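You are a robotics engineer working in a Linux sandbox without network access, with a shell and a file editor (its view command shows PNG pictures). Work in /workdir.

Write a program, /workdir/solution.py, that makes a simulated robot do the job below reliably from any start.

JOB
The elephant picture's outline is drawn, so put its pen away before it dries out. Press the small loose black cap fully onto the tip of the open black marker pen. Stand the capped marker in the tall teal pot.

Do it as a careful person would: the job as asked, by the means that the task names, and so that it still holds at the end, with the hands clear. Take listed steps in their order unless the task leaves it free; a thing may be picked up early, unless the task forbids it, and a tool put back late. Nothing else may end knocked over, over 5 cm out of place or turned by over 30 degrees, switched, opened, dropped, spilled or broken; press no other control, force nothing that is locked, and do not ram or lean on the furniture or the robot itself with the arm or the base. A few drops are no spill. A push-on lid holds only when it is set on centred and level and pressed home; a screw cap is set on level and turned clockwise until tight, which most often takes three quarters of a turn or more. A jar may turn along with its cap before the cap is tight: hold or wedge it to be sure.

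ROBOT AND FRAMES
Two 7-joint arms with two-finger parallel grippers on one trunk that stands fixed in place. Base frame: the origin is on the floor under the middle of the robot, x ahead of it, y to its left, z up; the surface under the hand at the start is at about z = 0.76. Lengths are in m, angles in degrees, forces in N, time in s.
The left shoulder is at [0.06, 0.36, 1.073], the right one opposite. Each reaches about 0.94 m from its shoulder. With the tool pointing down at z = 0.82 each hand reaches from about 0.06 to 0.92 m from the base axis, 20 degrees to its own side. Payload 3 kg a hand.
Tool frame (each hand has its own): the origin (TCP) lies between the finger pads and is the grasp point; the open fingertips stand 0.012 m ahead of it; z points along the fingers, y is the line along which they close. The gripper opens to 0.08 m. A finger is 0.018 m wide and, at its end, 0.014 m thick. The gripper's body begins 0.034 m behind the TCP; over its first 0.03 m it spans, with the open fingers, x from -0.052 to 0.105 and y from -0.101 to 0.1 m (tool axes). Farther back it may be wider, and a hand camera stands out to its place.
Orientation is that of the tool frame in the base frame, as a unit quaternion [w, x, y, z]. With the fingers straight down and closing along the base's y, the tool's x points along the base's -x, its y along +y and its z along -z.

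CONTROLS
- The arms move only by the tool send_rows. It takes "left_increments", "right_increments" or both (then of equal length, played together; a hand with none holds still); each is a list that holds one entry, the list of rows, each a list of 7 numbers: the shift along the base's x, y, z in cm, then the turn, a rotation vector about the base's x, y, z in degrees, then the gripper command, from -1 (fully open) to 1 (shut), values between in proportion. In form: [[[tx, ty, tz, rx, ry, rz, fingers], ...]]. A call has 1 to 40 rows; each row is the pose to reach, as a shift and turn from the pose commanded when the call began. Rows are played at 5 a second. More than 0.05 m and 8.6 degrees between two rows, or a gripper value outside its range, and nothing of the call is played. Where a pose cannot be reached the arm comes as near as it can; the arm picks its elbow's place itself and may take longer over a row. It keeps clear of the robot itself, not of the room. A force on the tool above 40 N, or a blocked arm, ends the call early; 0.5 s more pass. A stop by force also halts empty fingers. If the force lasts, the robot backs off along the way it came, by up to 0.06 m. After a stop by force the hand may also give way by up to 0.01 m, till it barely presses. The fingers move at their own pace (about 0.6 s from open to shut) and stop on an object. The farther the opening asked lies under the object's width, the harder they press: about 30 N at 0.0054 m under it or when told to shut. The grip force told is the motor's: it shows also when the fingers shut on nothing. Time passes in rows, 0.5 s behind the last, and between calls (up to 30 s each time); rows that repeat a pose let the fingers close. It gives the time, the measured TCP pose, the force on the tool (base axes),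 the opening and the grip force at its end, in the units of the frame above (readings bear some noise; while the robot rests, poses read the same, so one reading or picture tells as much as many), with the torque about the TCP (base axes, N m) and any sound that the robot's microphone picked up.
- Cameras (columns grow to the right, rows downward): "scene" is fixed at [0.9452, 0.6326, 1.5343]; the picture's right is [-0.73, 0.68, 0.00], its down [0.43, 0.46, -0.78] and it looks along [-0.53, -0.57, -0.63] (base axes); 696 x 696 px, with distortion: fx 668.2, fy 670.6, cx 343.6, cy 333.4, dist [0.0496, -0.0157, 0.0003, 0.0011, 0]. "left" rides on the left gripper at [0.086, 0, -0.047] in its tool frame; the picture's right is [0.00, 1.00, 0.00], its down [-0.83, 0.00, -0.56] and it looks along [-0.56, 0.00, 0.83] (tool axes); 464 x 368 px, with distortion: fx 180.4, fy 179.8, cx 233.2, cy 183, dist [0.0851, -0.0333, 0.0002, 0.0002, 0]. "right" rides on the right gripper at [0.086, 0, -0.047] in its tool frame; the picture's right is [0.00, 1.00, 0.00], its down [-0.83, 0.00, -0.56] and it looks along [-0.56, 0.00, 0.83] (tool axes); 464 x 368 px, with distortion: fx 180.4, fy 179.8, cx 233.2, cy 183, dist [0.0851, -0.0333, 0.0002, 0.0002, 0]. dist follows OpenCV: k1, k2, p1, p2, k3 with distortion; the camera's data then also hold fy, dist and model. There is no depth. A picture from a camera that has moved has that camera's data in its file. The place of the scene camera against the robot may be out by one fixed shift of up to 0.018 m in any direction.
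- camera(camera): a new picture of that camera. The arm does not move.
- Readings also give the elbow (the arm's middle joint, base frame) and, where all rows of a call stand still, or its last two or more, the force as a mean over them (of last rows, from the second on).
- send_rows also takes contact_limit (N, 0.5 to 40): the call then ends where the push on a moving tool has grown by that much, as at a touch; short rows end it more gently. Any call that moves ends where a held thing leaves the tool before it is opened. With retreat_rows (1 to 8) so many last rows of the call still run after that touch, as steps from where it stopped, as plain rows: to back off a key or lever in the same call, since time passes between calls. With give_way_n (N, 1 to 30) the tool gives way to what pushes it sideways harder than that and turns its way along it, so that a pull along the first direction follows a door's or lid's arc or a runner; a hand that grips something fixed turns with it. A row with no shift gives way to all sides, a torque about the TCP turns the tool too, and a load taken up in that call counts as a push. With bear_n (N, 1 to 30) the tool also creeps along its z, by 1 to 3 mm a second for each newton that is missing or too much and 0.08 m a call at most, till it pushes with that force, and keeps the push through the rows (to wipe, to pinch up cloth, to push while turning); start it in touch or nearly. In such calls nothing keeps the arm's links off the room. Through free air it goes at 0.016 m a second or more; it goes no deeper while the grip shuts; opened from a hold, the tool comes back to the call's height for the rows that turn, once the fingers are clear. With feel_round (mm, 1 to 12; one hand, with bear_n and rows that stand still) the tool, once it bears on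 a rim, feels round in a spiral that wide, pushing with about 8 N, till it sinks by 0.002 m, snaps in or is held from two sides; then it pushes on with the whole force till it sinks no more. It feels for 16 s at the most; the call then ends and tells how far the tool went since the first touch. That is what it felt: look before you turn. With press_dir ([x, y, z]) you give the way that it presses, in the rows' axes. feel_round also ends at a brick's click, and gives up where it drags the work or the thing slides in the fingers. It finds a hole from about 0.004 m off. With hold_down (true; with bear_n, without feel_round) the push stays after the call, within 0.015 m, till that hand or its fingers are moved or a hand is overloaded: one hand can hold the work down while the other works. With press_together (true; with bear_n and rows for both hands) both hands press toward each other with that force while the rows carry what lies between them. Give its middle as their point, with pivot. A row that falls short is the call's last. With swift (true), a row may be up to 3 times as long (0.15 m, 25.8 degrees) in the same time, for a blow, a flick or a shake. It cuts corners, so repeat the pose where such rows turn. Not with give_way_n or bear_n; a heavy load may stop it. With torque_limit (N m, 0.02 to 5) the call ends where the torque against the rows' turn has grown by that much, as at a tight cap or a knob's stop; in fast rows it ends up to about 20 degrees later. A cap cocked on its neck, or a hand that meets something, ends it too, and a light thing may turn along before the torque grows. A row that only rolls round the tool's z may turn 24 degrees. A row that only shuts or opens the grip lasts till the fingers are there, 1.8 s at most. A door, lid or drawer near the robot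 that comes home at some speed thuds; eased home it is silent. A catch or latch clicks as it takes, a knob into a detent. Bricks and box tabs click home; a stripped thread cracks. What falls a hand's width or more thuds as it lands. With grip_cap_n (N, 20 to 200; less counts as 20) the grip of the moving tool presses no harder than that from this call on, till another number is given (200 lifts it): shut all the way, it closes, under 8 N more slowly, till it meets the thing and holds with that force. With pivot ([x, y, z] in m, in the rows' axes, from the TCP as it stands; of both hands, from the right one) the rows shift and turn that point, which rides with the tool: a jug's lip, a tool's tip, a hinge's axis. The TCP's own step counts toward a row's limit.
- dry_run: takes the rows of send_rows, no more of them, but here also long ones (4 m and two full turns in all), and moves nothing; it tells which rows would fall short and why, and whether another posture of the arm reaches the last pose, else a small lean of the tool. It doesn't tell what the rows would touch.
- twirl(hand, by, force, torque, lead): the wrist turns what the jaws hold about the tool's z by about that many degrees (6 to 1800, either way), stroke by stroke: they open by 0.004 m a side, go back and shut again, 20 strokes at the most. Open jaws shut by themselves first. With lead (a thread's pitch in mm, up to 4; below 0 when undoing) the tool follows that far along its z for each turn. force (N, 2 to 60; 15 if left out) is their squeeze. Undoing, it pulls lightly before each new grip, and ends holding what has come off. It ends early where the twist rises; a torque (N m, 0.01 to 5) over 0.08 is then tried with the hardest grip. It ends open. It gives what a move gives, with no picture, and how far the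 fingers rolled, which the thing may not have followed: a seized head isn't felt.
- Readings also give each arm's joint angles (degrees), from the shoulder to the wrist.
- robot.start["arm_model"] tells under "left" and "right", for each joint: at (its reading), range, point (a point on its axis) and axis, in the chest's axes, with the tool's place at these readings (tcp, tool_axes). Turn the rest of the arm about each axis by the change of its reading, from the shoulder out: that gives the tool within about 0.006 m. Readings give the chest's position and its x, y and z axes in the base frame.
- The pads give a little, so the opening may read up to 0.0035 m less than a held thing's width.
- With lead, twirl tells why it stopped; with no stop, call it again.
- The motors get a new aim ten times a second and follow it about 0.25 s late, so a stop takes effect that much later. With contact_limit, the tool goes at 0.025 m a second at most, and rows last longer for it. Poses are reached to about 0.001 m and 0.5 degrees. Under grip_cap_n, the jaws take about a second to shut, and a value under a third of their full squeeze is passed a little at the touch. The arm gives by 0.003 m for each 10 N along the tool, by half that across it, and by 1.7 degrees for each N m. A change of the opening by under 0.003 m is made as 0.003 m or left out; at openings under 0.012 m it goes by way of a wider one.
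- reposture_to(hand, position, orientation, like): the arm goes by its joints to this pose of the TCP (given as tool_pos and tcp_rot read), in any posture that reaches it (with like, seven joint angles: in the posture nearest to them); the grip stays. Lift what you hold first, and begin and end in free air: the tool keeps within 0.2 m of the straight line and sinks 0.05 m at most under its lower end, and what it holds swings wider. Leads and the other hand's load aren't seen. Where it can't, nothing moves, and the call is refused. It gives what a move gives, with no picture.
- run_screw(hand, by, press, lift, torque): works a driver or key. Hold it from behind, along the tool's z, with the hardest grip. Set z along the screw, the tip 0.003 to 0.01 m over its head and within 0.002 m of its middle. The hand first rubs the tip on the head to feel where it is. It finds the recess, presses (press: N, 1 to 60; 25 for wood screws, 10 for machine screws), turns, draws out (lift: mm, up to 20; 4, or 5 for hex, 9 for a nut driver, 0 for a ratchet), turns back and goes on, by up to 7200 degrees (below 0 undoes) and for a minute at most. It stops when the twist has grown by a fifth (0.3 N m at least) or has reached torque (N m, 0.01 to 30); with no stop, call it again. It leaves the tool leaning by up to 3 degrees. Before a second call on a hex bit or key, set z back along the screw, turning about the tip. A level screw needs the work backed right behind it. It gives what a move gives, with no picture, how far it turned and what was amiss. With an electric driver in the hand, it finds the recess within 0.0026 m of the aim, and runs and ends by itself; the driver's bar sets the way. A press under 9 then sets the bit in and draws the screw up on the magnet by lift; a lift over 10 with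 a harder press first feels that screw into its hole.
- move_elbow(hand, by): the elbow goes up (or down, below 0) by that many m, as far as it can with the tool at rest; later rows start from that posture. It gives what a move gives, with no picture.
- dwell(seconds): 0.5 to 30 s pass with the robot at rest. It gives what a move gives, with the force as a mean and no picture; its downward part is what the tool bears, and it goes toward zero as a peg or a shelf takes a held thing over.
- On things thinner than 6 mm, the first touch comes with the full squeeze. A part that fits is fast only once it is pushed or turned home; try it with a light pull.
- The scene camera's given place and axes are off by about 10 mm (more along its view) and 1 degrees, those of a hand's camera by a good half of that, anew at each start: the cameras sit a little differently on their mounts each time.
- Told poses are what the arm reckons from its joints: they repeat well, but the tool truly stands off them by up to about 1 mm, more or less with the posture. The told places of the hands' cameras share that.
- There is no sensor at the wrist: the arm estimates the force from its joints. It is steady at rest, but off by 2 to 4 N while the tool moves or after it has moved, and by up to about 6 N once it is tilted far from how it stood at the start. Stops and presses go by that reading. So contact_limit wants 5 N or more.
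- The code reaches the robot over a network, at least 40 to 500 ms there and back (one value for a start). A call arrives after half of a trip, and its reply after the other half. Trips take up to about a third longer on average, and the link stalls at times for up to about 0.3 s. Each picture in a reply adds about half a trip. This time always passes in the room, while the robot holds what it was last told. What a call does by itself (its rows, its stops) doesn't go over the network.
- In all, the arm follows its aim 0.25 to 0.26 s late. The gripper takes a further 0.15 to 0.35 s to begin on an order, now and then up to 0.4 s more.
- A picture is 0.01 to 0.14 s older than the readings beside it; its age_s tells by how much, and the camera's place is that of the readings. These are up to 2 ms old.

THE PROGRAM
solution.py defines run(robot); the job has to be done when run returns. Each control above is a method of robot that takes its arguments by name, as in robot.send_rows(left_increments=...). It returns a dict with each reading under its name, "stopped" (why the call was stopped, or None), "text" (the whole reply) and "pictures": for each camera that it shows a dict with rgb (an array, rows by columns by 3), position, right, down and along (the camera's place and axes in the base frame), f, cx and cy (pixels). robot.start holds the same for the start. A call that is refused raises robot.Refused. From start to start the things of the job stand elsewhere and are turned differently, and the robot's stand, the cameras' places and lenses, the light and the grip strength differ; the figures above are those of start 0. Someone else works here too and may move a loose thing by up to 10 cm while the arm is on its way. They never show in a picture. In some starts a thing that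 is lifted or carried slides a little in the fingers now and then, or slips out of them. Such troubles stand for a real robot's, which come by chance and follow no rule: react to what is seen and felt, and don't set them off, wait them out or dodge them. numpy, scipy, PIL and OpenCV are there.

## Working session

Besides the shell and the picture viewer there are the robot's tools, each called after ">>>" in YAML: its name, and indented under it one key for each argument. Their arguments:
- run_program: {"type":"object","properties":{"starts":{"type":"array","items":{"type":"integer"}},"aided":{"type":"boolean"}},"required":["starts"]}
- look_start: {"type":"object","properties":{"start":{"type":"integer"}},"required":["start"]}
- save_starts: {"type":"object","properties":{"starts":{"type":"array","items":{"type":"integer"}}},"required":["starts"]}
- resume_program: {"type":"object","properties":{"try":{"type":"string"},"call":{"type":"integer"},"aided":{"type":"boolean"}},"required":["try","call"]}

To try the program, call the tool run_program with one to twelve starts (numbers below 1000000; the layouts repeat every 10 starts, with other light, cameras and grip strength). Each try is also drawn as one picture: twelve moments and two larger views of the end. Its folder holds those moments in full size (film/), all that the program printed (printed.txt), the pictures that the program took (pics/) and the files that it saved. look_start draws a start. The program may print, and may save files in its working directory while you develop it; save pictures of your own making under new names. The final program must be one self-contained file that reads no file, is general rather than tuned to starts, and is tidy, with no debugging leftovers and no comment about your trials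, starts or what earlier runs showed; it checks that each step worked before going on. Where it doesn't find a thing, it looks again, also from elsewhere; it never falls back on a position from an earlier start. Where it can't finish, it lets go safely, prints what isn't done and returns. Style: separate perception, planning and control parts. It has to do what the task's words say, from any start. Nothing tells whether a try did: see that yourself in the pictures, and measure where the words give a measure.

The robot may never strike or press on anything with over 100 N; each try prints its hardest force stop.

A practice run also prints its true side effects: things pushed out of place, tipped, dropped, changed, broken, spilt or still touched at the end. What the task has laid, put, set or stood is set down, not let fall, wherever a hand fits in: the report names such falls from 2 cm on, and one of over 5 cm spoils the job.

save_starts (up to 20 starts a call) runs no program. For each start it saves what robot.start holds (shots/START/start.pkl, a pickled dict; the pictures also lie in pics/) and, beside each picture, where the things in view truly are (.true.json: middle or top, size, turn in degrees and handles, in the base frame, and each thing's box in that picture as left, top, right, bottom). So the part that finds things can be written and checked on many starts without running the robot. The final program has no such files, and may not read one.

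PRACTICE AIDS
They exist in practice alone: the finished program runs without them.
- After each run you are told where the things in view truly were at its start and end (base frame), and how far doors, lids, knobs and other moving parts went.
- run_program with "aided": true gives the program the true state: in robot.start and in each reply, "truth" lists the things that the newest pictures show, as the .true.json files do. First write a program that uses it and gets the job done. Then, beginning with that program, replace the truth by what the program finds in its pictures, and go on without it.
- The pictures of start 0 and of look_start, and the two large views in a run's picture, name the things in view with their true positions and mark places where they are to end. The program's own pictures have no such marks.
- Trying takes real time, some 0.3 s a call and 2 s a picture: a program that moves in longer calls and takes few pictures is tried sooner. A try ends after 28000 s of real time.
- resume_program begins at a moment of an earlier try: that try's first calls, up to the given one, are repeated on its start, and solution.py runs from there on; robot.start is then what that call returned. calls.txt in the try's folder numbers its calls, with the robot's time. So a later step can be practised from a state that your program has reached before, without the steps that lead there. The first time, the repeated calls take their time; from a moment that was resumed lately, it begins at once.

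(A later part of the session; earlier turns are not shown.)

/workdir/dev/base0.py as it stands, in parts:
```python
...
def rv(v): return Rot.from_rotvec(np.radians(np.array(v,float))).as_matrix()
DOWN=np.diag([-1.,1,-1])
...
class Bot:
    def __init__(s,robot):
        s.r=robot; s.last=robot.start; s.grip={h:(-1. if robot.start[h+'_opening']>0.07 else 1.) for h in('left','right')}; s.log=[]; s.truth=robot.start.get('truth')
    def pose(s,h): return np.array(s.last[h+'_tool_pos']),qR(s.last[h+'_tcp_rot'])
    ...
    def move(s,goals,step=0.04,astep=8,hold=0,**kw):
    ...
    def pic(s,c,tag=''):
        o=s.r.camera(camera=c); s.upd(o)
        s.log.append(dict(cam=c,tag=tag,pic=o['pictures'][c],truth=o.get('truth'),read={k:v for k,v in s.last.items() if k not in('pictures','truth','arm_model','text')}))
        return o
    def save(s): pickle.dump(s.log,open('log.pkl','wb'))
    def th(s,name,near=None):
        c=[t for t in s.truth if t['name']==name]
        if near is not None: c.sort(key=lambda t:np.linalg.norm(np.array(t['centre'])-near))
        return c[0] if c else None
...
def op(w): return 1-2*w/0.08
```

View /tmp/a.png

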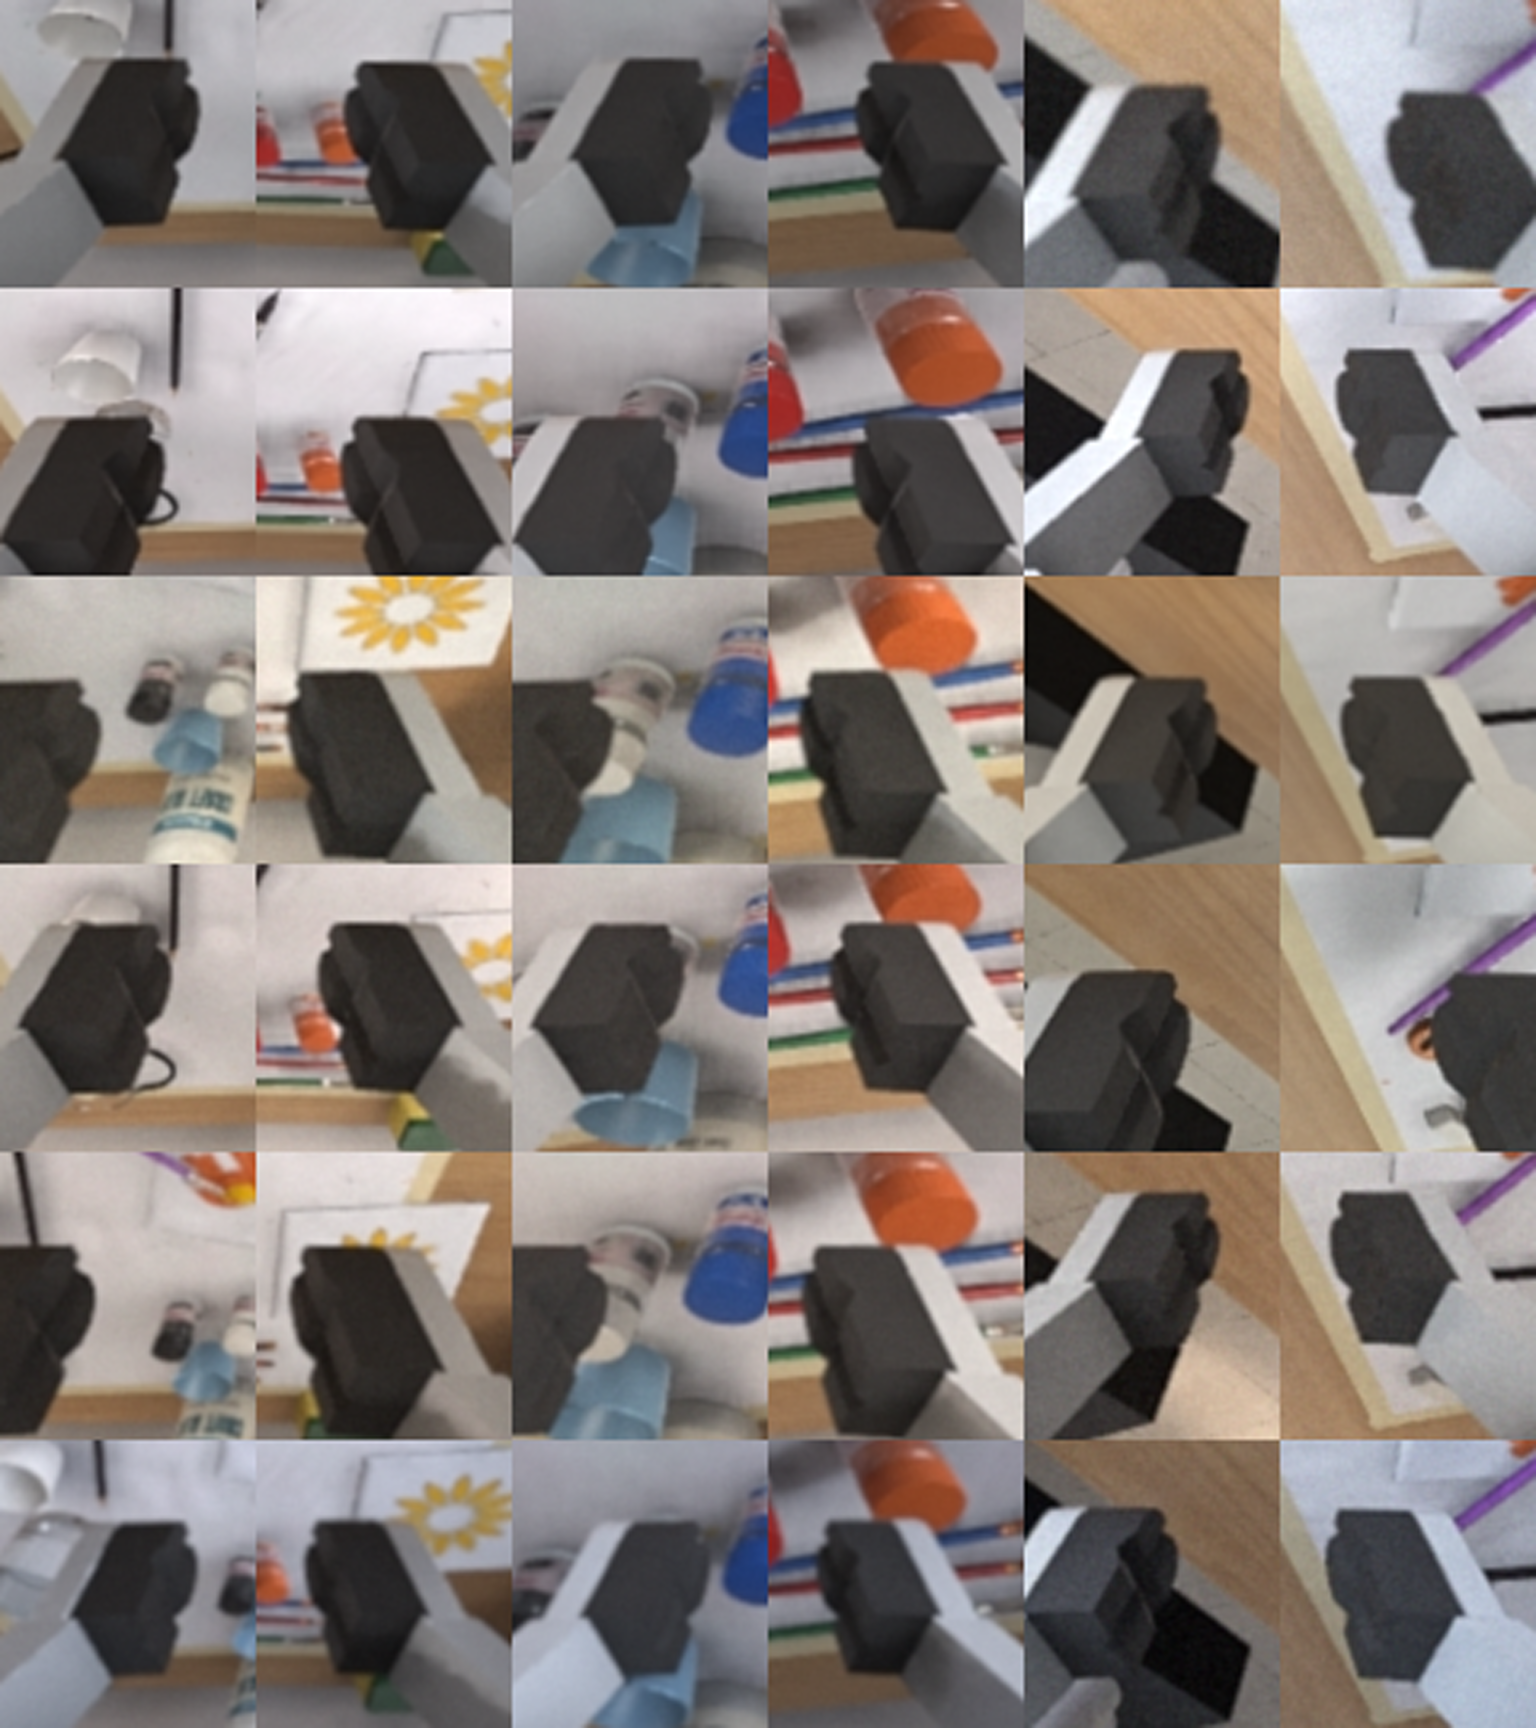

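```bash
cd /workdir; cat > dev/ba.py <<'E'
import pickle,numpy as np,cv2,sys
from scipy.spatial.transform import Rotation as Rot
from scipy.optimize import least_squares
def qR(q): return Rot.from_quat([q[1],q[2],q[3],q[0]]).as_matrix()
def Kd(p): return np.array([[p['f'],0,p['cx']],[0,p['fy'],p['cy']],[0,0,1]]),np.array(p['dist'],float)
def tool(e): return np.array(e['read'][e['cam']+'_tool_pos']),qR(e['read'][e['cam']+'_tcp_rot'])
def campose(e,x):
    p=e['pic']; tp,tR=tool(e)
    R=np.column_stack([p['right'],p['down'],p['along']]); 
    return np.array(p['position'])+tR@x[:3], tR@Rot.from_rotvec(x[3:6]).as_matrix()@tR.T@R
def proj(e,x,P):
    c,R=campose(e,x); q=(P-c)@R; z=np.maximum(q[...,2],1e-3); u=q[...,0]/z; v=q[...,1]/z; p=e['pic']; k=p['dist']
    r2=np.minimum(u*u+v*v,3.2); d=1+k[0]*r2+k[1]*r2*r2
    return np.stack([p['f']*(u*d+2*k[2]*u*v+k[3]*(r2+2*u*u))+p['cx'],p['fy']*(v*d+k[2]*(r2+2*v*v)+2*k[3]*u*v)+p['cy']],-1),q[...,2]
def hit(e,x,uv,z):
    K,d=Kd(e['pic']); n=cv2.undistortPointsIter(uv.reshape(-1,1,2).astype(float),K,d,None,None,(3,30,1e-9)).reshape(-1,2)
    c,R=campose(e,x); r=np.c_[n,np.ones(len(n))]@R.T
    return c+r*((z-c[2])/r[:,2])[:,None]
RES=0.0008
gx,gy=np.meshgrid(np.arange(0.3,0.95,RES),np.arange(-0.5,0.5,RES)); G=np.stack([gx,gy,np.full_like(gx,0.7603)],-1)
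def ortho(e,x):
    uv,z=proj(e,x,G); uv=uv.astype(np.float32); h,w=e['pic']['rgb'].shape[:2]
    g=np.log(e['pic']['rgb'].astype(np.float32).mean(2)+10)
    o=cv2.remap(g,uv[...,0],uv[...,1],cv2.INTER_CUBIC)
    ok=(z>0.02)&(uv[...,0]>8)&(uv[...,0]<w-8)&(uv[...,1]>8)&(uv[...,1]<232)&(np.linalg.norm(G-campose(e,x)[0],axis=-1)<0.40)
    o=cv2.GaussianBlur(o,(0,0),1.5)-cv2.GaussianBlur(o,(0,0),8)
    return o,ok
def calib(L,cam):
    E=[e for e in L if e['cam']==cam]; x=np.zeros(6); H=22
    for it,S in enumerate([18,6]):
        O=[ortho(e,x) for e in E]; M=[]
        for i in range(len(E)):
            for j in range(i):
                if np.linalg.norm(E[i]['pic']['position']-E[j]['pic']['position'])<0.02: continue
                ok=cv2.erode((O[i][1]&O[j][1]).astype(np.uint8),np.ones((2*(H+S)+1,)*2),borderValue=0)
                if ok.sum()<100: continue
                c=cv2.goodFeaturesToTrack(O[i][0],40,0.005,20,mask=ok,blockSize=15)
                if c is None: continue
                A=[];B=[]
                for u,v in c.reshape(-1,2).astype(int):
                    r=cv2.matchTemplate(O[j][0][v-H-S:v+H+S+1,u-H-S:u+H+S+1],O[i][0][v-H:v+H+1,u-H:u+H+1],cv2.TM_CCOEFF_NORMED)
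                    b,a=np.unravel_index(r.argmax(),r.shape)
                    if r.max()<0.9 or not(0<a<2*S and 0<b<2*S): continue
                    w=r[b-1:b+2,a-1:a+2]; g=np.array([w[1,2]-w[1,0],w[2,1]-w[0,1]])/2
                    Hs=np.array([[w[1,2]+w[1,0]-2*w[1,1],(w[2,2]+w[0,0]-w[0,2]-w[2,0])/4],[0,w[2,1]+w[0,1]-2*w[1,1]]]);Hs[1,0]=Hs[0,1]
                    ev=np.linalg.eigvalsh(-Hs)
                    if ev[0]<0.15*ev[1]: continue
                    d=-np.linalg.solve(Hs,g)+[a-S,b-S]
                    A.append(G[v,u]);B.append(G[v,u]+[d[0]*RES,d[1]*RES,0])
                if A: M.append((i,j,proj(E[i],x,np.array(A))[0],proj(E[j],x,np.array(B))[0]))
        def res(x): return np.concatenate([(hit(E[i],x,a,0.7603)-hit(E[j],x,b,0.7603))[:,:2].ravel()*1000 for i,j,a,b in M]+[x[:3]/0.01,x[3:]/0.02])
        r=least_squares(res,x,loss='soft_l1',x_scale=[.003]*3+[.01]*3); r=least_squares(res,r.x,loss='cauchy',f_scale=0.5,x_scale=[.003]*3+[.01]*3); x=r.x
    return x,len(r.fun)//2,np.median(abs(r.fun))
if __name__=='__main__':
    out={}
    for s in range(12):
        L=pickle.load(open(f'runs/005_start{s}/log.pkl','rb'))
        for cam in('left','right'):
            x,n,m=calib(L,cam); out[s,cam]=x
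            e=[e for e in L if e['cam']==cam][0]; tp,tR=tool(e); p=e['pic']
            print(s,cam[0],np.round(x[:3]*1000,1),np.round(np.degrees(x[3:]),2),n,round(m,2),'given',np.round((p['position']-tp)@tR*1000,1),np.round(p['along']@tR,3),p['f'],p['cx'],p['cy'],p['dist'][:2],flush=True)
    pickle.dump(out,open('dev/ba.pkl','wb'))
E
time python3 dev/ba.py
```

```text
0 l [-2.3 -2.3  7. ] [ 0.6  -0.44  0.05] 149 0.36 given [ 85.7   0.3 -47.5] [-0.561  0.     0.828] 180.4 233.2 183.0 [ 0.0851 -0.0333]
0 r [ 9.5 -7.7  4. ] [ 0.18 -0.08 -0.05] 39 0.29 given [ 85.7  -0.6 -47. ] [-0.561 -0.001  0.828] 180.4 233.2 183.0 [ 0.0851 -0.0333]
1 l [-17.4   0.2  -2.4] [ 0.25  0.62 -0.34] 23 0.41 given [ 86.   -0.1 -47.5] [-0.561 -0.001  0.828] 180.4 233.2 183.0 [ 0.0851 -0.0333]
1 r [-2.3  5.5  1.1] [ 0.   -0.14 -0.08] 48 0.3 given [ 85.5  -0.8 -47.5] [-0.559 -0.001  0.829] 180.4 233.2 183.0 [ 0.0851 -0.0333]
2 l [10.6 -2.  -6.9] [-0.03 -0.67 -0.17] 119 0.24 given [ 85.7  -0.2 -47.4] [-0.562  0.     0.827] 180.4 233.2 183.0 [ 0.0851 -0.0333]
2 r [-0.7  0.2  8.2] [ 0.06 -0.05 -0.03] 5 0.05 given [ 85.   -0.3 -47.4] [-0.563  0.     0.827] 180.4 233.2 183.0 [ 0.0851 -0.0333]
3 l [-2.4  3.7  2.7] [0.14 0.16 0.19] 118 0.2 given [ 86.    0.  -47.9] [-0.562  0.001  0.827] 180.4 233.2 183.0 [ 0.0851 -0.0333]
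3 r [-7.7  3.6  7.3] [ 0.28 -0.    0.03] 38 0.17 given [ 84.9  -0.8 -47.5] [-0.562  0.     0.827] 180.4 233.2 183.0 [ 0.0851 -0.0333]
4 l [8.5 0.  0.4] [-0.51 -0.28  0.21] 19 0.14 given [ 85.4   0.2 -47.9] [-0.562 -0.003  0.827] 180.4 233.2 183.0 [ 0.0851 -0.0333]
4 r [-21.   11.1  12.2] [-0.14 -0.6   0.43] 28 0.18 given [ 86.1   0.6 -47.2] [-0.561 -0.002  0.828] 180.4 233.2 183.0 [ 0.0851 -0.0333]
5 l [1.8 1.2 8.1] [0.44 0.09 0.31] 73 0.29 given [ 85.8  -0.3 -47.7] [-0.562  0.     0.827] 180.4 233.2 183.0 [ 0.0851 -0.0333]
5 r [-1.6  0.3 16.9] [ 0.52 -0.46  0.32] 31 0.16 given [ 85.3  -0.7 -47.1] [-0.563  0.001  0.826] 180.4 233.2 183.0 [ 0.0851 -0.0333]
6 l [ 1.1  0.  12. ] [-0.11 -0.35  0.7 ] 97 0.25 given [ 85.6  -0.1 -47.5] [-0.563  0.     0.827] 180.4 233.2 183.0 [ 0.0851 -0.0333]
6 r [82.6  0.4 -7.4] [ 0.11 -0.46  0.48] 54 0.13 given [ 84.9   0.6 -47.3] [-0.562  0.     0.827] 180.4 233.2 183.0 [ 0.0851 -0.0333]
7 l [-6.6 -3.4 11.5] [-0.49  0.16 -0.52] 117 0.32 given [ 86.1  -0.1 -47.7] [-0.563  0.002  0.826] 180.4 233.2 183.0 [ 0.0851 -0.0333]
7 r [ 2.2 -3.9  4.4] [ 0.02 -0.25 -0.08] 12 0.09 given [ 85.7  -0.5 -47.4] [-0.563 -0.001  0.827] 180.4 233.2 183.0 [ 0.0851 -0.0333]
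8 l [ 1.4 -2.8 -2.3] [ 0.5  -0.06  0.3 ] 47 0.2 given [ 85.9  -0.2 -47.6] [-0.562  0.     0.827] 180.4 233.2 183.0 [ 0.0851 -0.0333]
8 r [-17.4  -1.1   6.9] [-0.09 -0.13 -0.62] 43 0.16 given [ 85.1  -0.6 -47.3] [-0.562  0.     0.827] 180.4 233.2 183.0 [ 0.0851 -0.0333]
9 l [ 1.6 -0.1 -6.4] [ 0.01 -0.    0.11] 41 0.14 given [ 85.5  -0.5 -47.7] [-0.562 -0.001  0.827] 180.4 233.2 183.0 [ 0.0851 -0.0333]
9 r [ 2.8  0.8 12.9] [ 0.22 -0.16  0.15] 17 0.14 given [ 84.9   0.3 -47. ] [-0.563 -0.     0.827] 180.4 233.2 183.0 [ 0.0851 -0.0333]
10 l [-2.1  6.7  0.7] [-0.15 -0.47  0.25] 108 0.16 given [ 85.8  -0.1 -47.6] [-0.561  0.001  0.828] 180.4 233.2 183.0 [ 0.0851 -0.0333]
10 r [-1.9 -0.2  7.7] [-0.17  0.19  0.54] 40 0.15 given [ 85.8  -0.9 -46.9] [-0.56   0.001  0.828] 180.4 233.2 183.0 [ 0.0851 -0.0333]
11 l [-4.1  5.1  3.6] [ 0.47 -0.29  0.29] 122 0.36 given [ 85.2   0.1 -47.5] [-0.562 -0.     0.827] 180.4 233.2 183.0 [ 0.0851 -0.0333]
11 r [-1.2  2.8  1.3] [-0.18 -0.14 -0.18] 47 0.27 given [ 85.7   1.  -47.1] [-0.563  0.001  0.826] 180.4 233.2 183.0 [ 0.0851 -0.0333]
real	1m33.448s
user	1m21.482s
sys	0m8.285s
```

```bash
cd /workdir; python3 - <<'E'
import pickle,numpy as np
for s in range(0,20,3):
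    st=pickle.load(open(f'shots/{s}/start.pkl','rb'))
    print(s,[(p['f'],p['fy'],p['cx'],p['cy'],p['dist'][0],p['rgb'].shape[:2]) for p in st['pictures'].values()][:2])
L=pickle.load(open(f'runs/005_start0/log.pkl','rb'))
for e in L:
    if e['tag'] in('near','home') : print(e['read']['left_tcp_rot'],e['read']['right_tcp_rot'],e['pic']['along'],e['read']['right_joint angles'],e['read']['left_joint angles'])
E
cat dev/base0.py > solution.py; cat >> solution.py <<'E'
def run(robot):
    b=Bot(robot)
    P=np.array(b.th('marker pen')['centre'])
    for h,other,park,yaws,tg in (('right','left',[0.45,0.4,1.1],[0,50,100,140,90,30,-30,-60],P+[-0.10,-0.06,0]),('left','right',[0.45,-0.45,1.1],[0,-50,-100,-140,-90,-30,30,60],P+[-0.13,0.14,0])):
        b.move({other:(park,DOWN)})
        for k,y in enumerate(yaws):
            R=rv([0,0,y])@DOWN
            p=tg+R[:,0]*[0.0,0.03,-0.02][k%3]; p[2]=[0.93,0.89,0.97][k%3] if h=='right' else [0.93,0.91,0.97][k%3]
            b.move({h:(p,R,op([0.08,0.03,0.055,0.015][k%4]))},hold=3); b.pic(h,'cal')
        b.move({h:(p+[0,0,0.05],DOWN)})
    b.save()
E
```

```text
0 [(668.2, 670.6, 343.6, 333.4, np.float64(0.0496), (696, 696)), (180.4, 179.8, 233.2, 183.0, np.float64(0.0851), (368, 464))]
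3 [(693.0, 695.5, 343.6, 333.4, np.float64(0.0496), (696, 696)), (180.4, 179.8, 233.2, 183.0, np.float64(0.0851), (368, 464))]
6 [(795.3, 798.2, 343.6, 333.4, np.float64(0.0496), (696, 696)), (180.4, 179.8, 233.2, 183.0, np.float64(0.0851), (368, 464))]
9 [(634.6, 636.9, 343.6, 333.4, np.float64(0.0496), (696, 696)), (180.4, 179.8, 233.2, 183.0, np.float64(0.0851), (368, 464))]
12 [(958.1, 961.6, 343.6, 333.4, np.float64(0.0496), (696, 696)), (180.4, 179.8, 233.2, 183.0, np.float64(0.0851), (368, 464))]
15 [(697.3, 699.8, 343.6, 333.4, np.float64(0.0496), (696, 696)), (180.4, 179.8, 233.2, 183.0, np.float64(0.0851), (368, 464))]
18 [(626.0, 628.3, 343.6, 333.4, np.float64(0.0496), (696, 696)), (180.4, 179.8, 233.2, 183.0, np.float64(0.0851), (368, 464))]
[0.317, 0.869, 0.357, 0.131] [-0.392, 0.35, 0.835, 0.162] [-0.0224 -0.774  -0.6327] [5.7, 38.3, 9.9, 93.6, 36.3, 80.3, 43.6] [20.6, 13.0, 24.1, 132.9, 33.9, -6.1, -128.1]
[0.317, 0.869, 0.357, 0.131] [-0.392, 0.35, 0.835, 0.162] [-0.198   0.1913 -0.9613] [5.7, 38.3, 9.9, 93.6, 36.3, 80.3, 43.6] [20.6, 13.0, 24.1, 132.9, 33.9, -6.1, -128.1]
[0.317, 0.87, 0.356, 0.128] [-0.391, 0.357, 0.833, 0.16] [-0.0315 -0.7754 -0.6307] [5.2, 39.2, 9.4, 93.0, 36.0, 80.2, 43.7] [24.8, 22.3, 19.8, 125.7, 30.2, -7.9, -126.4]
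[0.317, 0.87, 0.356, 0.128] [-0.391, 0.357, 0.833, 0.16] [-0.1972  0.1856 -0.9627] [5.2, 39.2, 9.4, 93.0, 36.0, 80.2, 43.7] [24.8, 22.3, 19.8, 125.7, 30.2, -7.9, -126.4]
```

>>> run_program:
  starts: [0,1,3,5,7]
  aided: true

```text
start 0: the program ran to its end; ended at 50 s after 36 calls; force stops 0; side effects: none; picture: runs/006_start0/film.png
truly, at the start (base frame, m): marker pen middle [0.743, -0.079, 0.765], turned 75.0 degrees; brush pot middle [0.413, 0.37, 0.81], turned -8.0 degrees; paint jar middle [0.758, -0.127, 0.779], turned -118.0 degrees; marker cap middle [0.57, -0.039, 0.781], turned -90.0 degrees; blank board middle [0.68, 0.36, 0.762], turned -97.0 degrees; paint jar lid middle [0.772, -0.177, 0.77], turned -90.0 degrees; elephant picture middle [0.731, -0.221, 0.762], turned -107.0 degrees; paint jar lid middle [0.879, -0.186, 0.795], turned -104.0 degrees; marker cap middle [0.642, 0.484, 0.766], turned 85.0 degrees; paint jar lid middle [0.897, -0.124, 0.795], turned -91.0 degrees; paint jar lid middle [0.888, -0.062, 0.795], turned -78.0 degrees; flat paintbrush middle [0.668, -0.303, 0.767], turned 45.0 degrees; blue marker pen middle [0.695, 0.48, 0.766], turned 85.0 degrees; marker cap middle [0.632, 0.51, 0.766], turned 92.0 degrees; paint jar lid middle [0.879, 0.0, 0.795], turned -115.0 degrees; stick-on mirror middle [0.632, 0.119, 0.762], turned -90.0 degrees
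truly, at the end (base frame, m): marker pen middle [0.743, -0.079, 0.765], turned 75.0 degrees; brush pot middle [0.413, 0.37, 0.81], turned -8.0 degrees; marker cap middle [0.57, -0.039, 0.781], turned -90.0 degrees; stick-on mirror middle [0.641, 0.076, 0.762], turned -90.0 degrees; stick-on mirror middle [0.668, 0.081, 0.762], turned -90.0 degrees; backing card middle [0.65, 0.1, 0.76], turned -78.0 degrees; stick-on mirror middle [0.632, 0.119, 0.762], turned -90.0 degrees; stick-on mirror middle [0.659, 0.124, 0.762], turned -90.0 degrees; paint jar middle [0.758, -0.127, 0.779], turned -118.0 degrees; flower picture middle [0.825, 0.145, 0.762], turned -84.0 degrees; paint jar lid middle [0.879, 0.0, 0.795], turned -115.0 degrees; paint jar lid middle [0.772, -0.177, 0.77], turned -90.0 degrees; paint jar middle [0.879, 0.0, 0.779], turned -115.0 degrees; paint jar lid middle [0.888, -0.062, 0.795], turned -78.0 degrees; elephant picture middle [0.731, -0.221, 0.762], turned -107.0 degrees; paint jar middle [0.888, -0.062, 0.779], turned -78.0 degrees

start 1: the program ran to its end; ended at 51 s after 36 calls; force stops 0; side effects: none; picture: runs/006_start1/film.png
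truly, at the start (base frame, m): marker pen middle [0.743, -0.13, 0.765], turned 75.0 degrees; brush pot middle [0.516, 0.341, 0.81], turned 19.0 degrees; marker cap middle [0.57, -0.089, 0.781], turned -90.0 degrees; paint jar middle [0.757, -0.177, 0.779], turned -118.0 degrees; elephant picture middle [0.731, -0.271, 0.762], turned -107.0 degrees; paint jar lid middle [0.772, -0.227, 0.77], turned -90.0 degrees; flat paintbrush middle [0.668, -0.354, 0.767], turned 45.0 degrees; paint jar lid middle [0.879, -0.236, 0.795], turned -104.0 degrees; paint jar lid middle [0.897, -0.174, 0.795], turned -91.0 degrees; paint jar lid middle [0.888, -0.112, 0.795], turned -78.0 degrees; paint jar lid middle [0.888, -0.298, 0.795], turned -67.0 degrees; paint jar middle [0.879, -0.236, 0.779], turned -104.0 degrees; stick-on mirror middle [0.641, 0.025, 0.762], turned -90.0 degrees; paint jar lid middle [0.879, -0.05, 0.795], turned -115.0 degrees; paint jar middle [0.897, -0.174, 0.779], turned -91.0 degrees; stick-on mirror middle [0.668, 0.031, 0.762], turned -90.0 degrees
truly, at the end (base frame, m): marker pen middle [0.743, -0.13, 0.765], turned 75.0 degrees; brush pot middle [0.516, 0.341, 0.81], turned 19.0 degrees; marker cap middle [0.57, -0.089, 0.781], turned -90.0 degrees; stick-on mirror middle [0.641, 0.025, 0.762], turned -90.0 degrees; stick-on mirror middle [0.668, 0.031, 0.762], turned -90.0 degrees; backing card middle [0.65, 0.05, 0.76], turned -78.0 degrees; stick-on mirror middle [0.632, 0.068, 0.762], turned -90.0 degrees; stick-on mirror middle [0.659, 0.074, 0.762], turned -90.0 degrees; paint jar middle [0.757, -0.177, 0.779], turned -118.0 degrees; flower picture middle [0.825, 0.095, 0.762], turned -84.0 degrees; paint jar lid middle [0.879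, -0.05, 0.795], turned -115.0 degrees; paint jar lid middle [0.772, -0.227, 0.77], turned -90.0 degrees; paint jar middle [0.879, -0.05, 0.779], turned -115.0 degrees; paint jar lid middle [0.888, -0.112, 0.795], turned -78.0 degrees; elephant picture middle [0.731, -0.271, 0.762], turned -107.0 degrees; paint jar middle [0.888, -0.112, 0.779], turned -78.0 degrees

start 3: the program ran to its end; ended at 67 s after 36 calls; force stops 0; side effects: none; picture: runs/006_start3/film.png
truly, at the start (base frame, m): marker pen middle [0.743, -0.13, 0.765], turned 75.0 degrees; brush pot middle [0.514, 0.216, 0.81], turned -124.0 degrees; marker cap middle [0.57, -0.089, 0.781], turned -90.0 degrees; paint jar middle [0.757, -0.177, 0.779], turned -118.0 degrees; blank board middle [0.68, 0.31, 0.762], turned -97.0 degrees; elephant picture middle [0.731, -0.271, 0.762], turned -107.0 degrees; paint jar lid middle [0.772, -0.227, 0.77], turned -90.0 degrees; flat paintbrush middle [0.668, -0.354, 0.767], turned 45.0 degrees; stick-on mirror middle [0.632, 0.068, 0.762], turned -90.0 degrees; stick-on mirror middle [0.659, 0.074, 0.762], turned -90.0 degrees
truly, at the end (base frame, m): marker pen middle [0.743, -0.13, 0.765], turned 75.0 degrees; brush pot middle [0.514, 0.216, 0.81], turned -124.0 degrees; marker cap middle [0.57, -0.089, 0.781], turned -90.0 degrees; stick-on mirror middle [0.641, 0.025, 0.762], turned -90.0 degrees; stick-on mirror middle [0.668, 0.031, 0.762], turned -90.0 degrees; backing card middle [0.65, 0.05, 0.76], turned -78.0 degrees; stick-on mirror middle [0.632, 0.068, 0.762], turned -90.0 degrees; stick-on mirror middle [0.659, 0.074, 0.762], turned -90.0 degrees; paint jar middle [0.757, -0.177, 0.779], turned -118.0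 degrees; flower picture middle [0.825, 0.095, 0.762], turned -84.0 degrees; paint jar lid middle [0.879, -0.05, 0.795], turned -115.0 degrees; paint jar lid middle [0.772, -0.227, 0.77], turned -90.0 degrees; paint jar middle [0.879, -0.05, 0.779], turned -115.0 degrees; paint jar lid middle [0.888, -0.112, 0.795], turned -78.0 degrees; elephant picture middle [0.731, -0.271, 0.762], turned -107.0 degrees; paint jar middle [0.888, -0.112, 0.779], turned -78.0 degrees

start 5: the program ran to its end; ended at 58 s after 36 calls; force stops 0; side effects: none; picture: runs/006_start5/film.png
truly, at the start (base frame, m): marker pen middle [0.743, -0.08, 0.765], turned 75.0 degrees; brush pot middle [0.495, 0.188, 0.81], turned 116.0 degrees; stick-on mirror middle [0.632, 0.118, 0.762], turned -90.0 degrees; stick-on mirror middle [0.659, 0.124, 0.762], turned -90.0 degrees; backing card middle [0.65, 0.1, 0.76], turned -78.0 degrees; stick-on mirror middle [0.641, 0.075, 0.762], turned -90.0 degrees; marker cap middle [0.57, -0.039, 0.781], turned -90.0 degrees; stick-on mirror middle [0.668, 0.081, 0.762], turned -90.0 degrees; flat paintbrush middle [0.668, -0.304, 0.767], turned 45.0 degrees; tape roll middle [0.63, -0.387, 0.763], turned 96.0 degrees; elephant picture middle [0.731, -0.221, 0.762], turned -107.0 degrees; blank board middle [0.68, 0.36, 0.762], turned -97.0 degrees
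truly, at the end (base frame, m): marker pen middle [0.743, -0.08, 0.765], turned 75.0 degrees; brush pot middle [0.495, 0.188, 0.81], turned 116.0 degrees; marker cap middle [0.57, -0.039, 0.781], turned -90.0 degrees; stick-on mirror middle [0.641, 0.075, 0.762], turned -90.0 degrees; stick-on mirror middle [0.668, 0.081, 0.762], turned -90.0 degrees; backing card middle [0.65, 0.1, 0.76], turned -78.0 degrees; stick-on mirror middle [0.632, 0.118, 0.762], turned -90.0 degrees; stick-on mirror middle [0.659, 0.124, 0.762], turned -90.0 degrees; paint jar middle [0.757, -0.127, 0.779], turned -118.0 degrees; flower picture middle [0.825, 0.145, 0.762], turned -84.0 degrees; paint jar lid middle [0.879, 0.0, 0.795], turned -115.0 degrees; paint jar lid middle [0.772, -0.177, 0.77], turned -90.0 degrees; paint jar middle [0.879, 0.0, 0.779], turned -115.0 degrees; paint jar lid middle [0.888, -0.062, 0.795], turned -78.0 degrees; elephant picture middle [0.731, -0.221, 0.762], turned -107.0 degrees; paint jar middle [0.888, -0.062, 0.779], turned -78.0 degrees

start 7: the program ran to its end; ended at 59 s after 36 calls; force stops 0; side effects: none; picture: runs/006_start7/film.png
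truly, at the start (base frame, m): marker pen middle [0.793, -0.079, 0.765], turned 75.0 degrees; brush pot middle [0.458, 0.314, 0.81], turned 173.0 degrees; marker cap middle [0.62, -0.039, 0.781], turned -90.0 degrees; stick-on mirror middle [0.691, 0.076, 0.762], turned -90.0 degrees
truly, at the end (base frame, m): marker pen middle [0.793, -0.079, 0.765], turned 75.0 degrees; brush pot middle [0.458, 0.314, 0.81], turned 173.0 degrees; marker cap middle [0.62, -0.039, 0.781], turned -90.0 degrees; stick-on mirror middle [0.691, 0.076, 0.762], turned -90.0 degrees; stick-on mirror middle [0.718, 0.081, 0.762], turned -90.0 degrees; backing card middle [0.7, 0.1, 0.76], turned -78.0 degrees; stick-on mirror middle [0.682, 0.119, 0.762], turned -90.0 degrees; stick-on mirror middle [0.709, 0.124, 0.762], turned -90.0 degrees; paint jar middle [0.808, -0.127, 0.779], turned -118.0 degrees; flower picture middle [0.875, 0.145, 0.762], turned -84.0 degrees; paint jar lid middle [0.929, 0.0, 0.795], turned -115.0 degrees; paint jar lid middle [0.822, -0.177, 0.77], turned -90.0 degrees; paint jar middle [0.929, 0.0, 0.779], turned -115.0 degrees; paint jar lid middle [0.938, -0.062, 0.795], turned -78.0 degrees; elephant picture middle [0.781, -0.221, 0.762], turned -107.0 degrees; paint jar middle [0.938, -0.062, 0.779], turned -78.0 degrees
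```

```bash
cd /workdir; cat > dev/ba2.py <<'E'
import sys; sys.path.insert(0,'dev')
from ba import *
out={}
for s in [0,1,3,5,7]:
    L=pickle.load(open(f'runs/006_start{s}/log.pkl','rb'))
    for cam in('left','right'):
        x,n,m=calib(L,cam); out[s,cam]=x
        print(s,cam[0],np.round(x[:3]*1000,1),np.round(np.degrees(x[3:]),2),n,round(m,2),flush=True)
pickle.dump(out,open('dev/ba2.pkl','wb'))
E
python3 dev/ba2.py; python3 - <<'E'
import sys; sys.path.insert(0,'/workdir/dev')
from ba import *
B=pickle.load(open('/workdir/dev/ba2.pkl','rb'))
L=pickle.load(open('/workdir/runs/006_start0/log.pkl','rb'))
e=[e for e in L if e['cam']=='right'][0]; x=B[0,'right']
px={'A':((158.4,243.8),(316.3,244.7)),'B':((135,243.8),(342.5,244.7)),'C':((119.7,275),(358.8,276.6)),'D':((132.8,295.6),(344.7,296.9)),'E':((151.9,295),(325,296.6))}
c,R=campose(e,x); tp,tR=tool(e); K,d=Kd(e['pic'])
for k,(a,b) in px.items():
    r=[tR.T@R@np.r_[cv2.undistortPoints(np.array([[p]])-0.35,K,d).ravel(),1] for p in (a,b)]; o=tR.T@(c-tp)
    for xx in ([0.009] if k in 'ABC' else [-0.009]):
        print(k,[np.round((o+q*(xx-o[0])/q[0])*1000,1) for q in r])
for e in L[:8]:
    tp,tR=tool(e); p=e['pic']; R=np.column_stack([p['right'],p['down'],p['along']]); print(np.round((p['position']-tp)@tR*1000,1),np.round(p['along']@tR,4),np.round(p['right']@tR,4))
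E
```

```text
0 l [-3.3 -2.3  4.4] [ 0.58 -0.   -0.17] 239 0.32
0 r [-3.  -2.5  4.1] [ 0.14  0.04 -0.26] 260 0.22
1 l [-1.   1.6 -5.4] [-0.02  0.11 -0.03] 250 0.33
1 r [ 4.  -0.  -0.5] [-0.61  0.15 -1.13] 250 0.24
3 l [-0.8  4.   2.4] [0.2  0.09 0.1 ] 260 0.3
3 r [2.3 1.2 6.7] [0.2  0.29 0.34] 270 0.23
5 l [-3.9 -1.8  9.8] [0.13 0.14 0.01] 234 0.25
5 r [-7.9  3.  16.9] [ 0.77 -0.25  0.66] 236 0.3
7 l [-12.1  -3.6  13. ] [-0.09  0.41 -0.33] 224 0.32
7 r [-2.8  3.   4.5] [ 0.01 -0.44 -0.07] 258 0.26
A [array([  9. , -39.1,  13.8]), array([ 9. , 36.8, 14. ])]
B [array([  9., -50.,  14.]), array([ 9. , 49.1, 14.4])]
C [array([  9. , -49.2,  -0.9]), array([ 9. , 47.9, -0.8])]
D [array([ -9. , -49.3,  -0.5]), array([-9. , 48.5, -0.3])]
E [array([ -9. , -40.7,  -0.4]), array([-9. , 39.5, -0.5])]
[ 86.   -0.7 -47. ] [-5.619e-01 -1.000e-04  8.273e-01] [1.e-03 1.e+00 8.e-04]
[ 86.5  -0.5 -47.1] [-5.629e-01 -8.000e-04  8.265e-01] [9.0e-04 1.0e+00 1.5e-03]
[ 86.5   0.4 -47.3] [-0.5616  0.001   0.8274] [ 2.0000e-04  1.0001e+00 -1.1000e-03]
[ 86.2   0.6 -47.3] [-0.5628  0.002   0.8266] [ 2.1e-03  1.0e+00 -9.0e-04]
[ 86.5   0.6 -47.1] [-5.620e-01  2.000e-04  8.271e-01] [-3.e-04  1.e+00 -3.e-04]
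[ 86.7  -0.7 -46.8] [-0.5616  0.0017  0.8273] [ 1.9e-03  1.0e+00 -7.0e-04]
[ 85.7  -0.8 -46.9] [-5.623e-01 -2.000e-04  8.268e-01] [8.e-04 1.e+00 7.e-04]
[ 85.2  -0.7 -47.2] [-5.621e-01 -8.000e-04  8.271e-01] [1.e-04 1.e+00 1.e-03]
```

```bash
cd /workdir; cat > dev/padfit.py <<'E'
import sys; sys.path.insert(0,'/workdir/dev')
from ba import *
from scipy.ndimage import map_coordinates
M0=np.array([0.0858,0,-0.0474]); al=np.array([-0.562,0,0.8271]); al/=np.linalg.norm(al); MR=np.column_stack([[0,1,0],np.cross(al,[0,1,0]),al])
def pj(p,x,P):
    R=Rot.from_rotvec(x[3:6]).as_matrix()@MR if len(x)>3 else MR
    q=(P-M0-x[:3])@R; return pj2(p,q)
def pj2(p,q):
    u=q[...,0]/q[...,2]; v=q[...,1]/q[...,2]; k=p['dist']; r2=u*u+v*v; d=1+k[0]*r2+k[1]*r2*r2
    return np.stack([p['f']*(u*d+2*k[2]*u*v+k[3]*(r2+2*u*u))+p['cx'],p['fy']*(v*d+k[2]*(r2+2*v*v)+2*k[3]*u*v)+p['cy']],-1)
def model(g,w):
    xn,yb,yc,zr,xf,yd,zd=g
    V=np.array([[xn,2,12],[xn,yb,12],[xn,yc,zr],[xf,yd,zd],[xf,2,zd]])/1000; V[:,1]+=w/2
    t=np.linspace(0.2,0.8,5)[:,None]
    P=np.concatenate([V[i]+(V[i+1]-V[i])*t for i in range(4)]); T=np.concatenate([np.tile(V[i+1]-V[i],(5,1)) for i in range(4)])
    return np.r_[P,P*[1,-1,1]],np.r_[T,-T*[1,-1,1]]
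def normals(p,x,P,T):
    a=pj(p,x,P); d=pj(p,x,P+T*0.01)-a; d/=np.linalg.norm(d,axis=1)[:,None]; return a,np.c_[d[:,1],-d[:,0]]
def samp(g,uv): return map_coordinates(g,[uv[...,1],uv[...,0]],order=1,mode='nearest')
def edges(g,a,n,reach):
    s=np.arange(-reach-1,reach+1.01,0.25); pr=samp(g,a[:,None]+n[:,None]*s[None,:,None]); d=pr[:,8:]-pr[:,:-8]; s=s[4:-4]
    k=d.argmax(1); m=d.max(1); w=np.clip(d-0.6*m[:,None],0,None)*(abs(s[None]-s[k][:,None])<1.6)
    return (w@s)/np.maximum(w.sum(1),1e-9),m
g0=np.array([9,9.5,9,-3,-9,9,-3.])
def coarse(E,g):
    r=np.arange(-0.024,0.0241,0.002); X=np.stack(np.meshgrid(r,r,r),-1).reshape(-1,3); S=0
    for e in E:
        P,T=model(g,e['w']); a,n=normals(e['pic'],np.zeros(3),P,T); lg=np.log(e['g']+10)
        uv=pj2(e['pic'],(P[None]-M0-X[:,None])@MR)
        S=S+np.clip(samp(lg,uv+3*n)-samp(lg,uv-3*n),-0.5,0.5).mean(1)
    return X[S.argmax()],S.max()/len(E)
def prep(L,cam):
    E=[e for e in L if e['cam']==cam]
    for e in E: e['w']=e['read'][cam+'_opening']; e['g']=cv2.GaussianBlur(e['pic']['rgb'].astype(np.float32).mean(2),(0,0),0.6)
    return E
def obs(E,x,g,reach):
    O=[]
    for e in E:
        P,T=model(g,e['w']); a,n=normals(e['pic'],x,P,T); o,m=edges(e['g'],a,n,reach); O.append((a+n*o[:,None],n,(m>12)*1.0))
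    return O
def resid(E,O,x,g): return np.concatenate([((pj(e['pic'],x,model(g,e['w'])[0])-q)*n).sum(1)*w for e,(q,n,w) in zip(E,O)])
if __name__=='__main__':
    B=pickle.load(open('dev/ba2.pkl','rb')); D={}; X={}
    for (s,cam),x in B.items():
        D[s,cam]=prep(pickle.load(open(f'runs/006_start{s}/log.pkl','rb')),cam); c,sc=coarse(D[s,cam][:4],g0); X[s,cam]=np.r_[c,0,0,0]; print(s,cam,c*1000,round(sc,2),np.round(x[:3]*1000,1))
    g=g0.copy(); K=list(D)
    for reach in (4,3,2,2):
        O={k:obs(D[k],X[k],g,reach) for k in K}
        def f(v):
            gg=v[:7].copy(); gg[4]=-gg[0]
            return np.concatenate([resid(D[k],O[k],v[7+6*i:13+6*i],gg) for i,k in enumerate(K)]+[v[7:].reshape(-1,6)[:,3:].ravel()/0.007*1.5,[v[4]+v[0]]])
        r=least_squares(f,np.r_[g,np.concatenate([X[k] for k in K])],loss='cauchy',f_scale=0.4,x_scale='jac',max_nfev=15); g=r.x[:7]
        for i,k in enumerate(K): X[k]=r.x[7+6*i:13+6*i]
        print(np.round(g,2),np.median(abs(r.fun)))
    for k in K: print(k,np.round(X[k][:3]*1000,1),np.round(np.degrees(X[k][3:]),2),'BA',np.round(B[k][:3]*1000,1),np.round(np.degrees(B[k][3:]),2))
    R=np.array([resid(D[k],O[k],X[k],g).reshape(8,40) for k in K]); print(np.round(np.median(R,axis=(0,1)),2)); print(np.round(np.median(R,axis=(0,2)),2))
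    pickle.dump((g,X),open('dev/pad.pkl','wb'))
E
time python3 dev/padfit.py
```

```text
0 left [-2. -2.  6.] 0.45 [-3.3 -2.3  4.4]
0 right [-4. -2.  2.] 0.46 [-3.  -2.5  4.1]
1 left [ 2.08166817e-14  2.00000000e+00 -4.00000000e+00] 0.48 [-1.   1.6 -5.4]
1 right [ 4.  4. -2.] 0.45 [ 4.  -0.  -0.5]
3 left [2.08166817e-14 4.00000000e+00 4.00000000e+00] 0.48 [-0.8  4.   2.4]
3 right [4.00000000e+00 2.08166817e-14 4.00000000e+00] 0.41 [2.3 1.2 6.7]
5 left [-4. -2. 12.] 0.43 [-3.9 -1.8  9.8]
5 right [-8.00000000e+00  2.08166817e-14  1.40000000e+01] 0.35 [-7.9  3.  16.9]
7 left [-12.  -4.  16.] 0.43 [-12.1  -3.6  13. ]
7 right [-4.  2.  2.] 0.45 [-2.8  3.   4.5]
[ 9.   9.5  9.  -3.  -9.   9.  -3. ] 1.154672777502925
[ 7.53  9.23  9.22 -2.31 -7.53  7.31 -4.16] 0.13530140462695198
[ 7.39  9.25  9.22 -2.23 -7.39  7.21 -4.23] 0.13224457866032208
[ 7.38  9.25  9.22 -2.24 -7.38  7.2  -4.24] 0.13237596335372076
(0, 'left') [-4.2 -2.4  6.9] [ 0.6  -0.05 -0.08] BA [-3.3 -2.3  4.4] [ 0.58 -0.   -0.17]
(0, 'right') [-5.3 -1.6  0.8] [ 0.36  0.99 -0.01] BA [-3.  -2.5  4.1] [ 0.14  0.04 -0.26]
(1, 'left') [-1.5  1.6 -4.1] [ 0.15  0.08 -0.16] BA [-1.   1.6 -5.4] [-0.02  0.11 -0.03]
(1, 'right') [ 2.8  3.6 -1. ] [-0.01  0.03 -0.09] BA [ 4.  -0.  -0.5] [-0.61  0.15 -1.13]
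(3, 'left') [-2.3  3.6  4.2] [0.15 0.43 0.06] BA [-0.8  4.   2.4] [0.2  0.09 0.1 ]
(3, 'right') [1.7 1.5 5. ] [0.39 0.   0.25] BA [2.3 1.2 6.7] [0.2  0.29 0.34]
(5, 'left') [-5.8 -2.3 12.5] [0.07 0.04 0.04] BA [-3.9 -1.8  9.8] [0.13 0.14 0.01]
(5, 'right') [-8.9  2.2 16.1] [ 0.7  -1.04  0.62] BA [-7.9  3.  16.9] [ 0.77 -0.25  0.66]
(7, 'left') [-13.2  -4.4  15.8] [-0.2   0.01 -0.37] BA [-12.1  -3.6  13. ] [-0.09  0.41 -0.33]
(7, 'right') [-5.7  2.3  1.6] [-0.05  0.68 -0.02] BA [-2.8  3.   4.5] [ 0.01 -0.44 -0.07]
[ 0.07  0.04  0.   -0.02 -0.01  0.07  0.02 -0.01 -0.05 -0.09  0.13  0.27
  0.12 -0.04 -0.09 -0.05  0.    0.01  0.06  0.1   0.04  0.03 -0.01 -0.04
 -0.02  0.01 -0.02 -0.08 -0.1  -0.06  0.28  0.26  0.16  0.   -0.09 -0.09
 -0.05 -0.    0.01  0.05]
[-0.   -0.01 -0.    0.   -0.04 -0.03  0.03  0.02]
real	0m17.766s
user	0m21.449s
sys	0m0.200s
```

```bash
cd /workdir; python3 - <<'E'
import pickle,numpy as np,cv2
rows=[]
for s in [0,3,6,9,10]:
    L=pickle.load(open(f'runs/005_start{s}/log.pkl','rb'))
    r=[[l for l in L if l['cam']==cam and l['tag']==tag][k]['pic']['rgb'] for cam,tag,k in [('right','survey',0),('left','survey',0),('left','pothover',0),('left','pothover',1),('left','inpot',0)]]
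    rows.append(np.hstack(r))
W=np.vstack(rows); W=cv2.resize(W,None,fx=0.8,fy=0.8,interpolation=cv2.INTER_AREA)
cv2.imwrite('/tmp/a.png',W[...,::-1])
E
```

```text
(no output)
```

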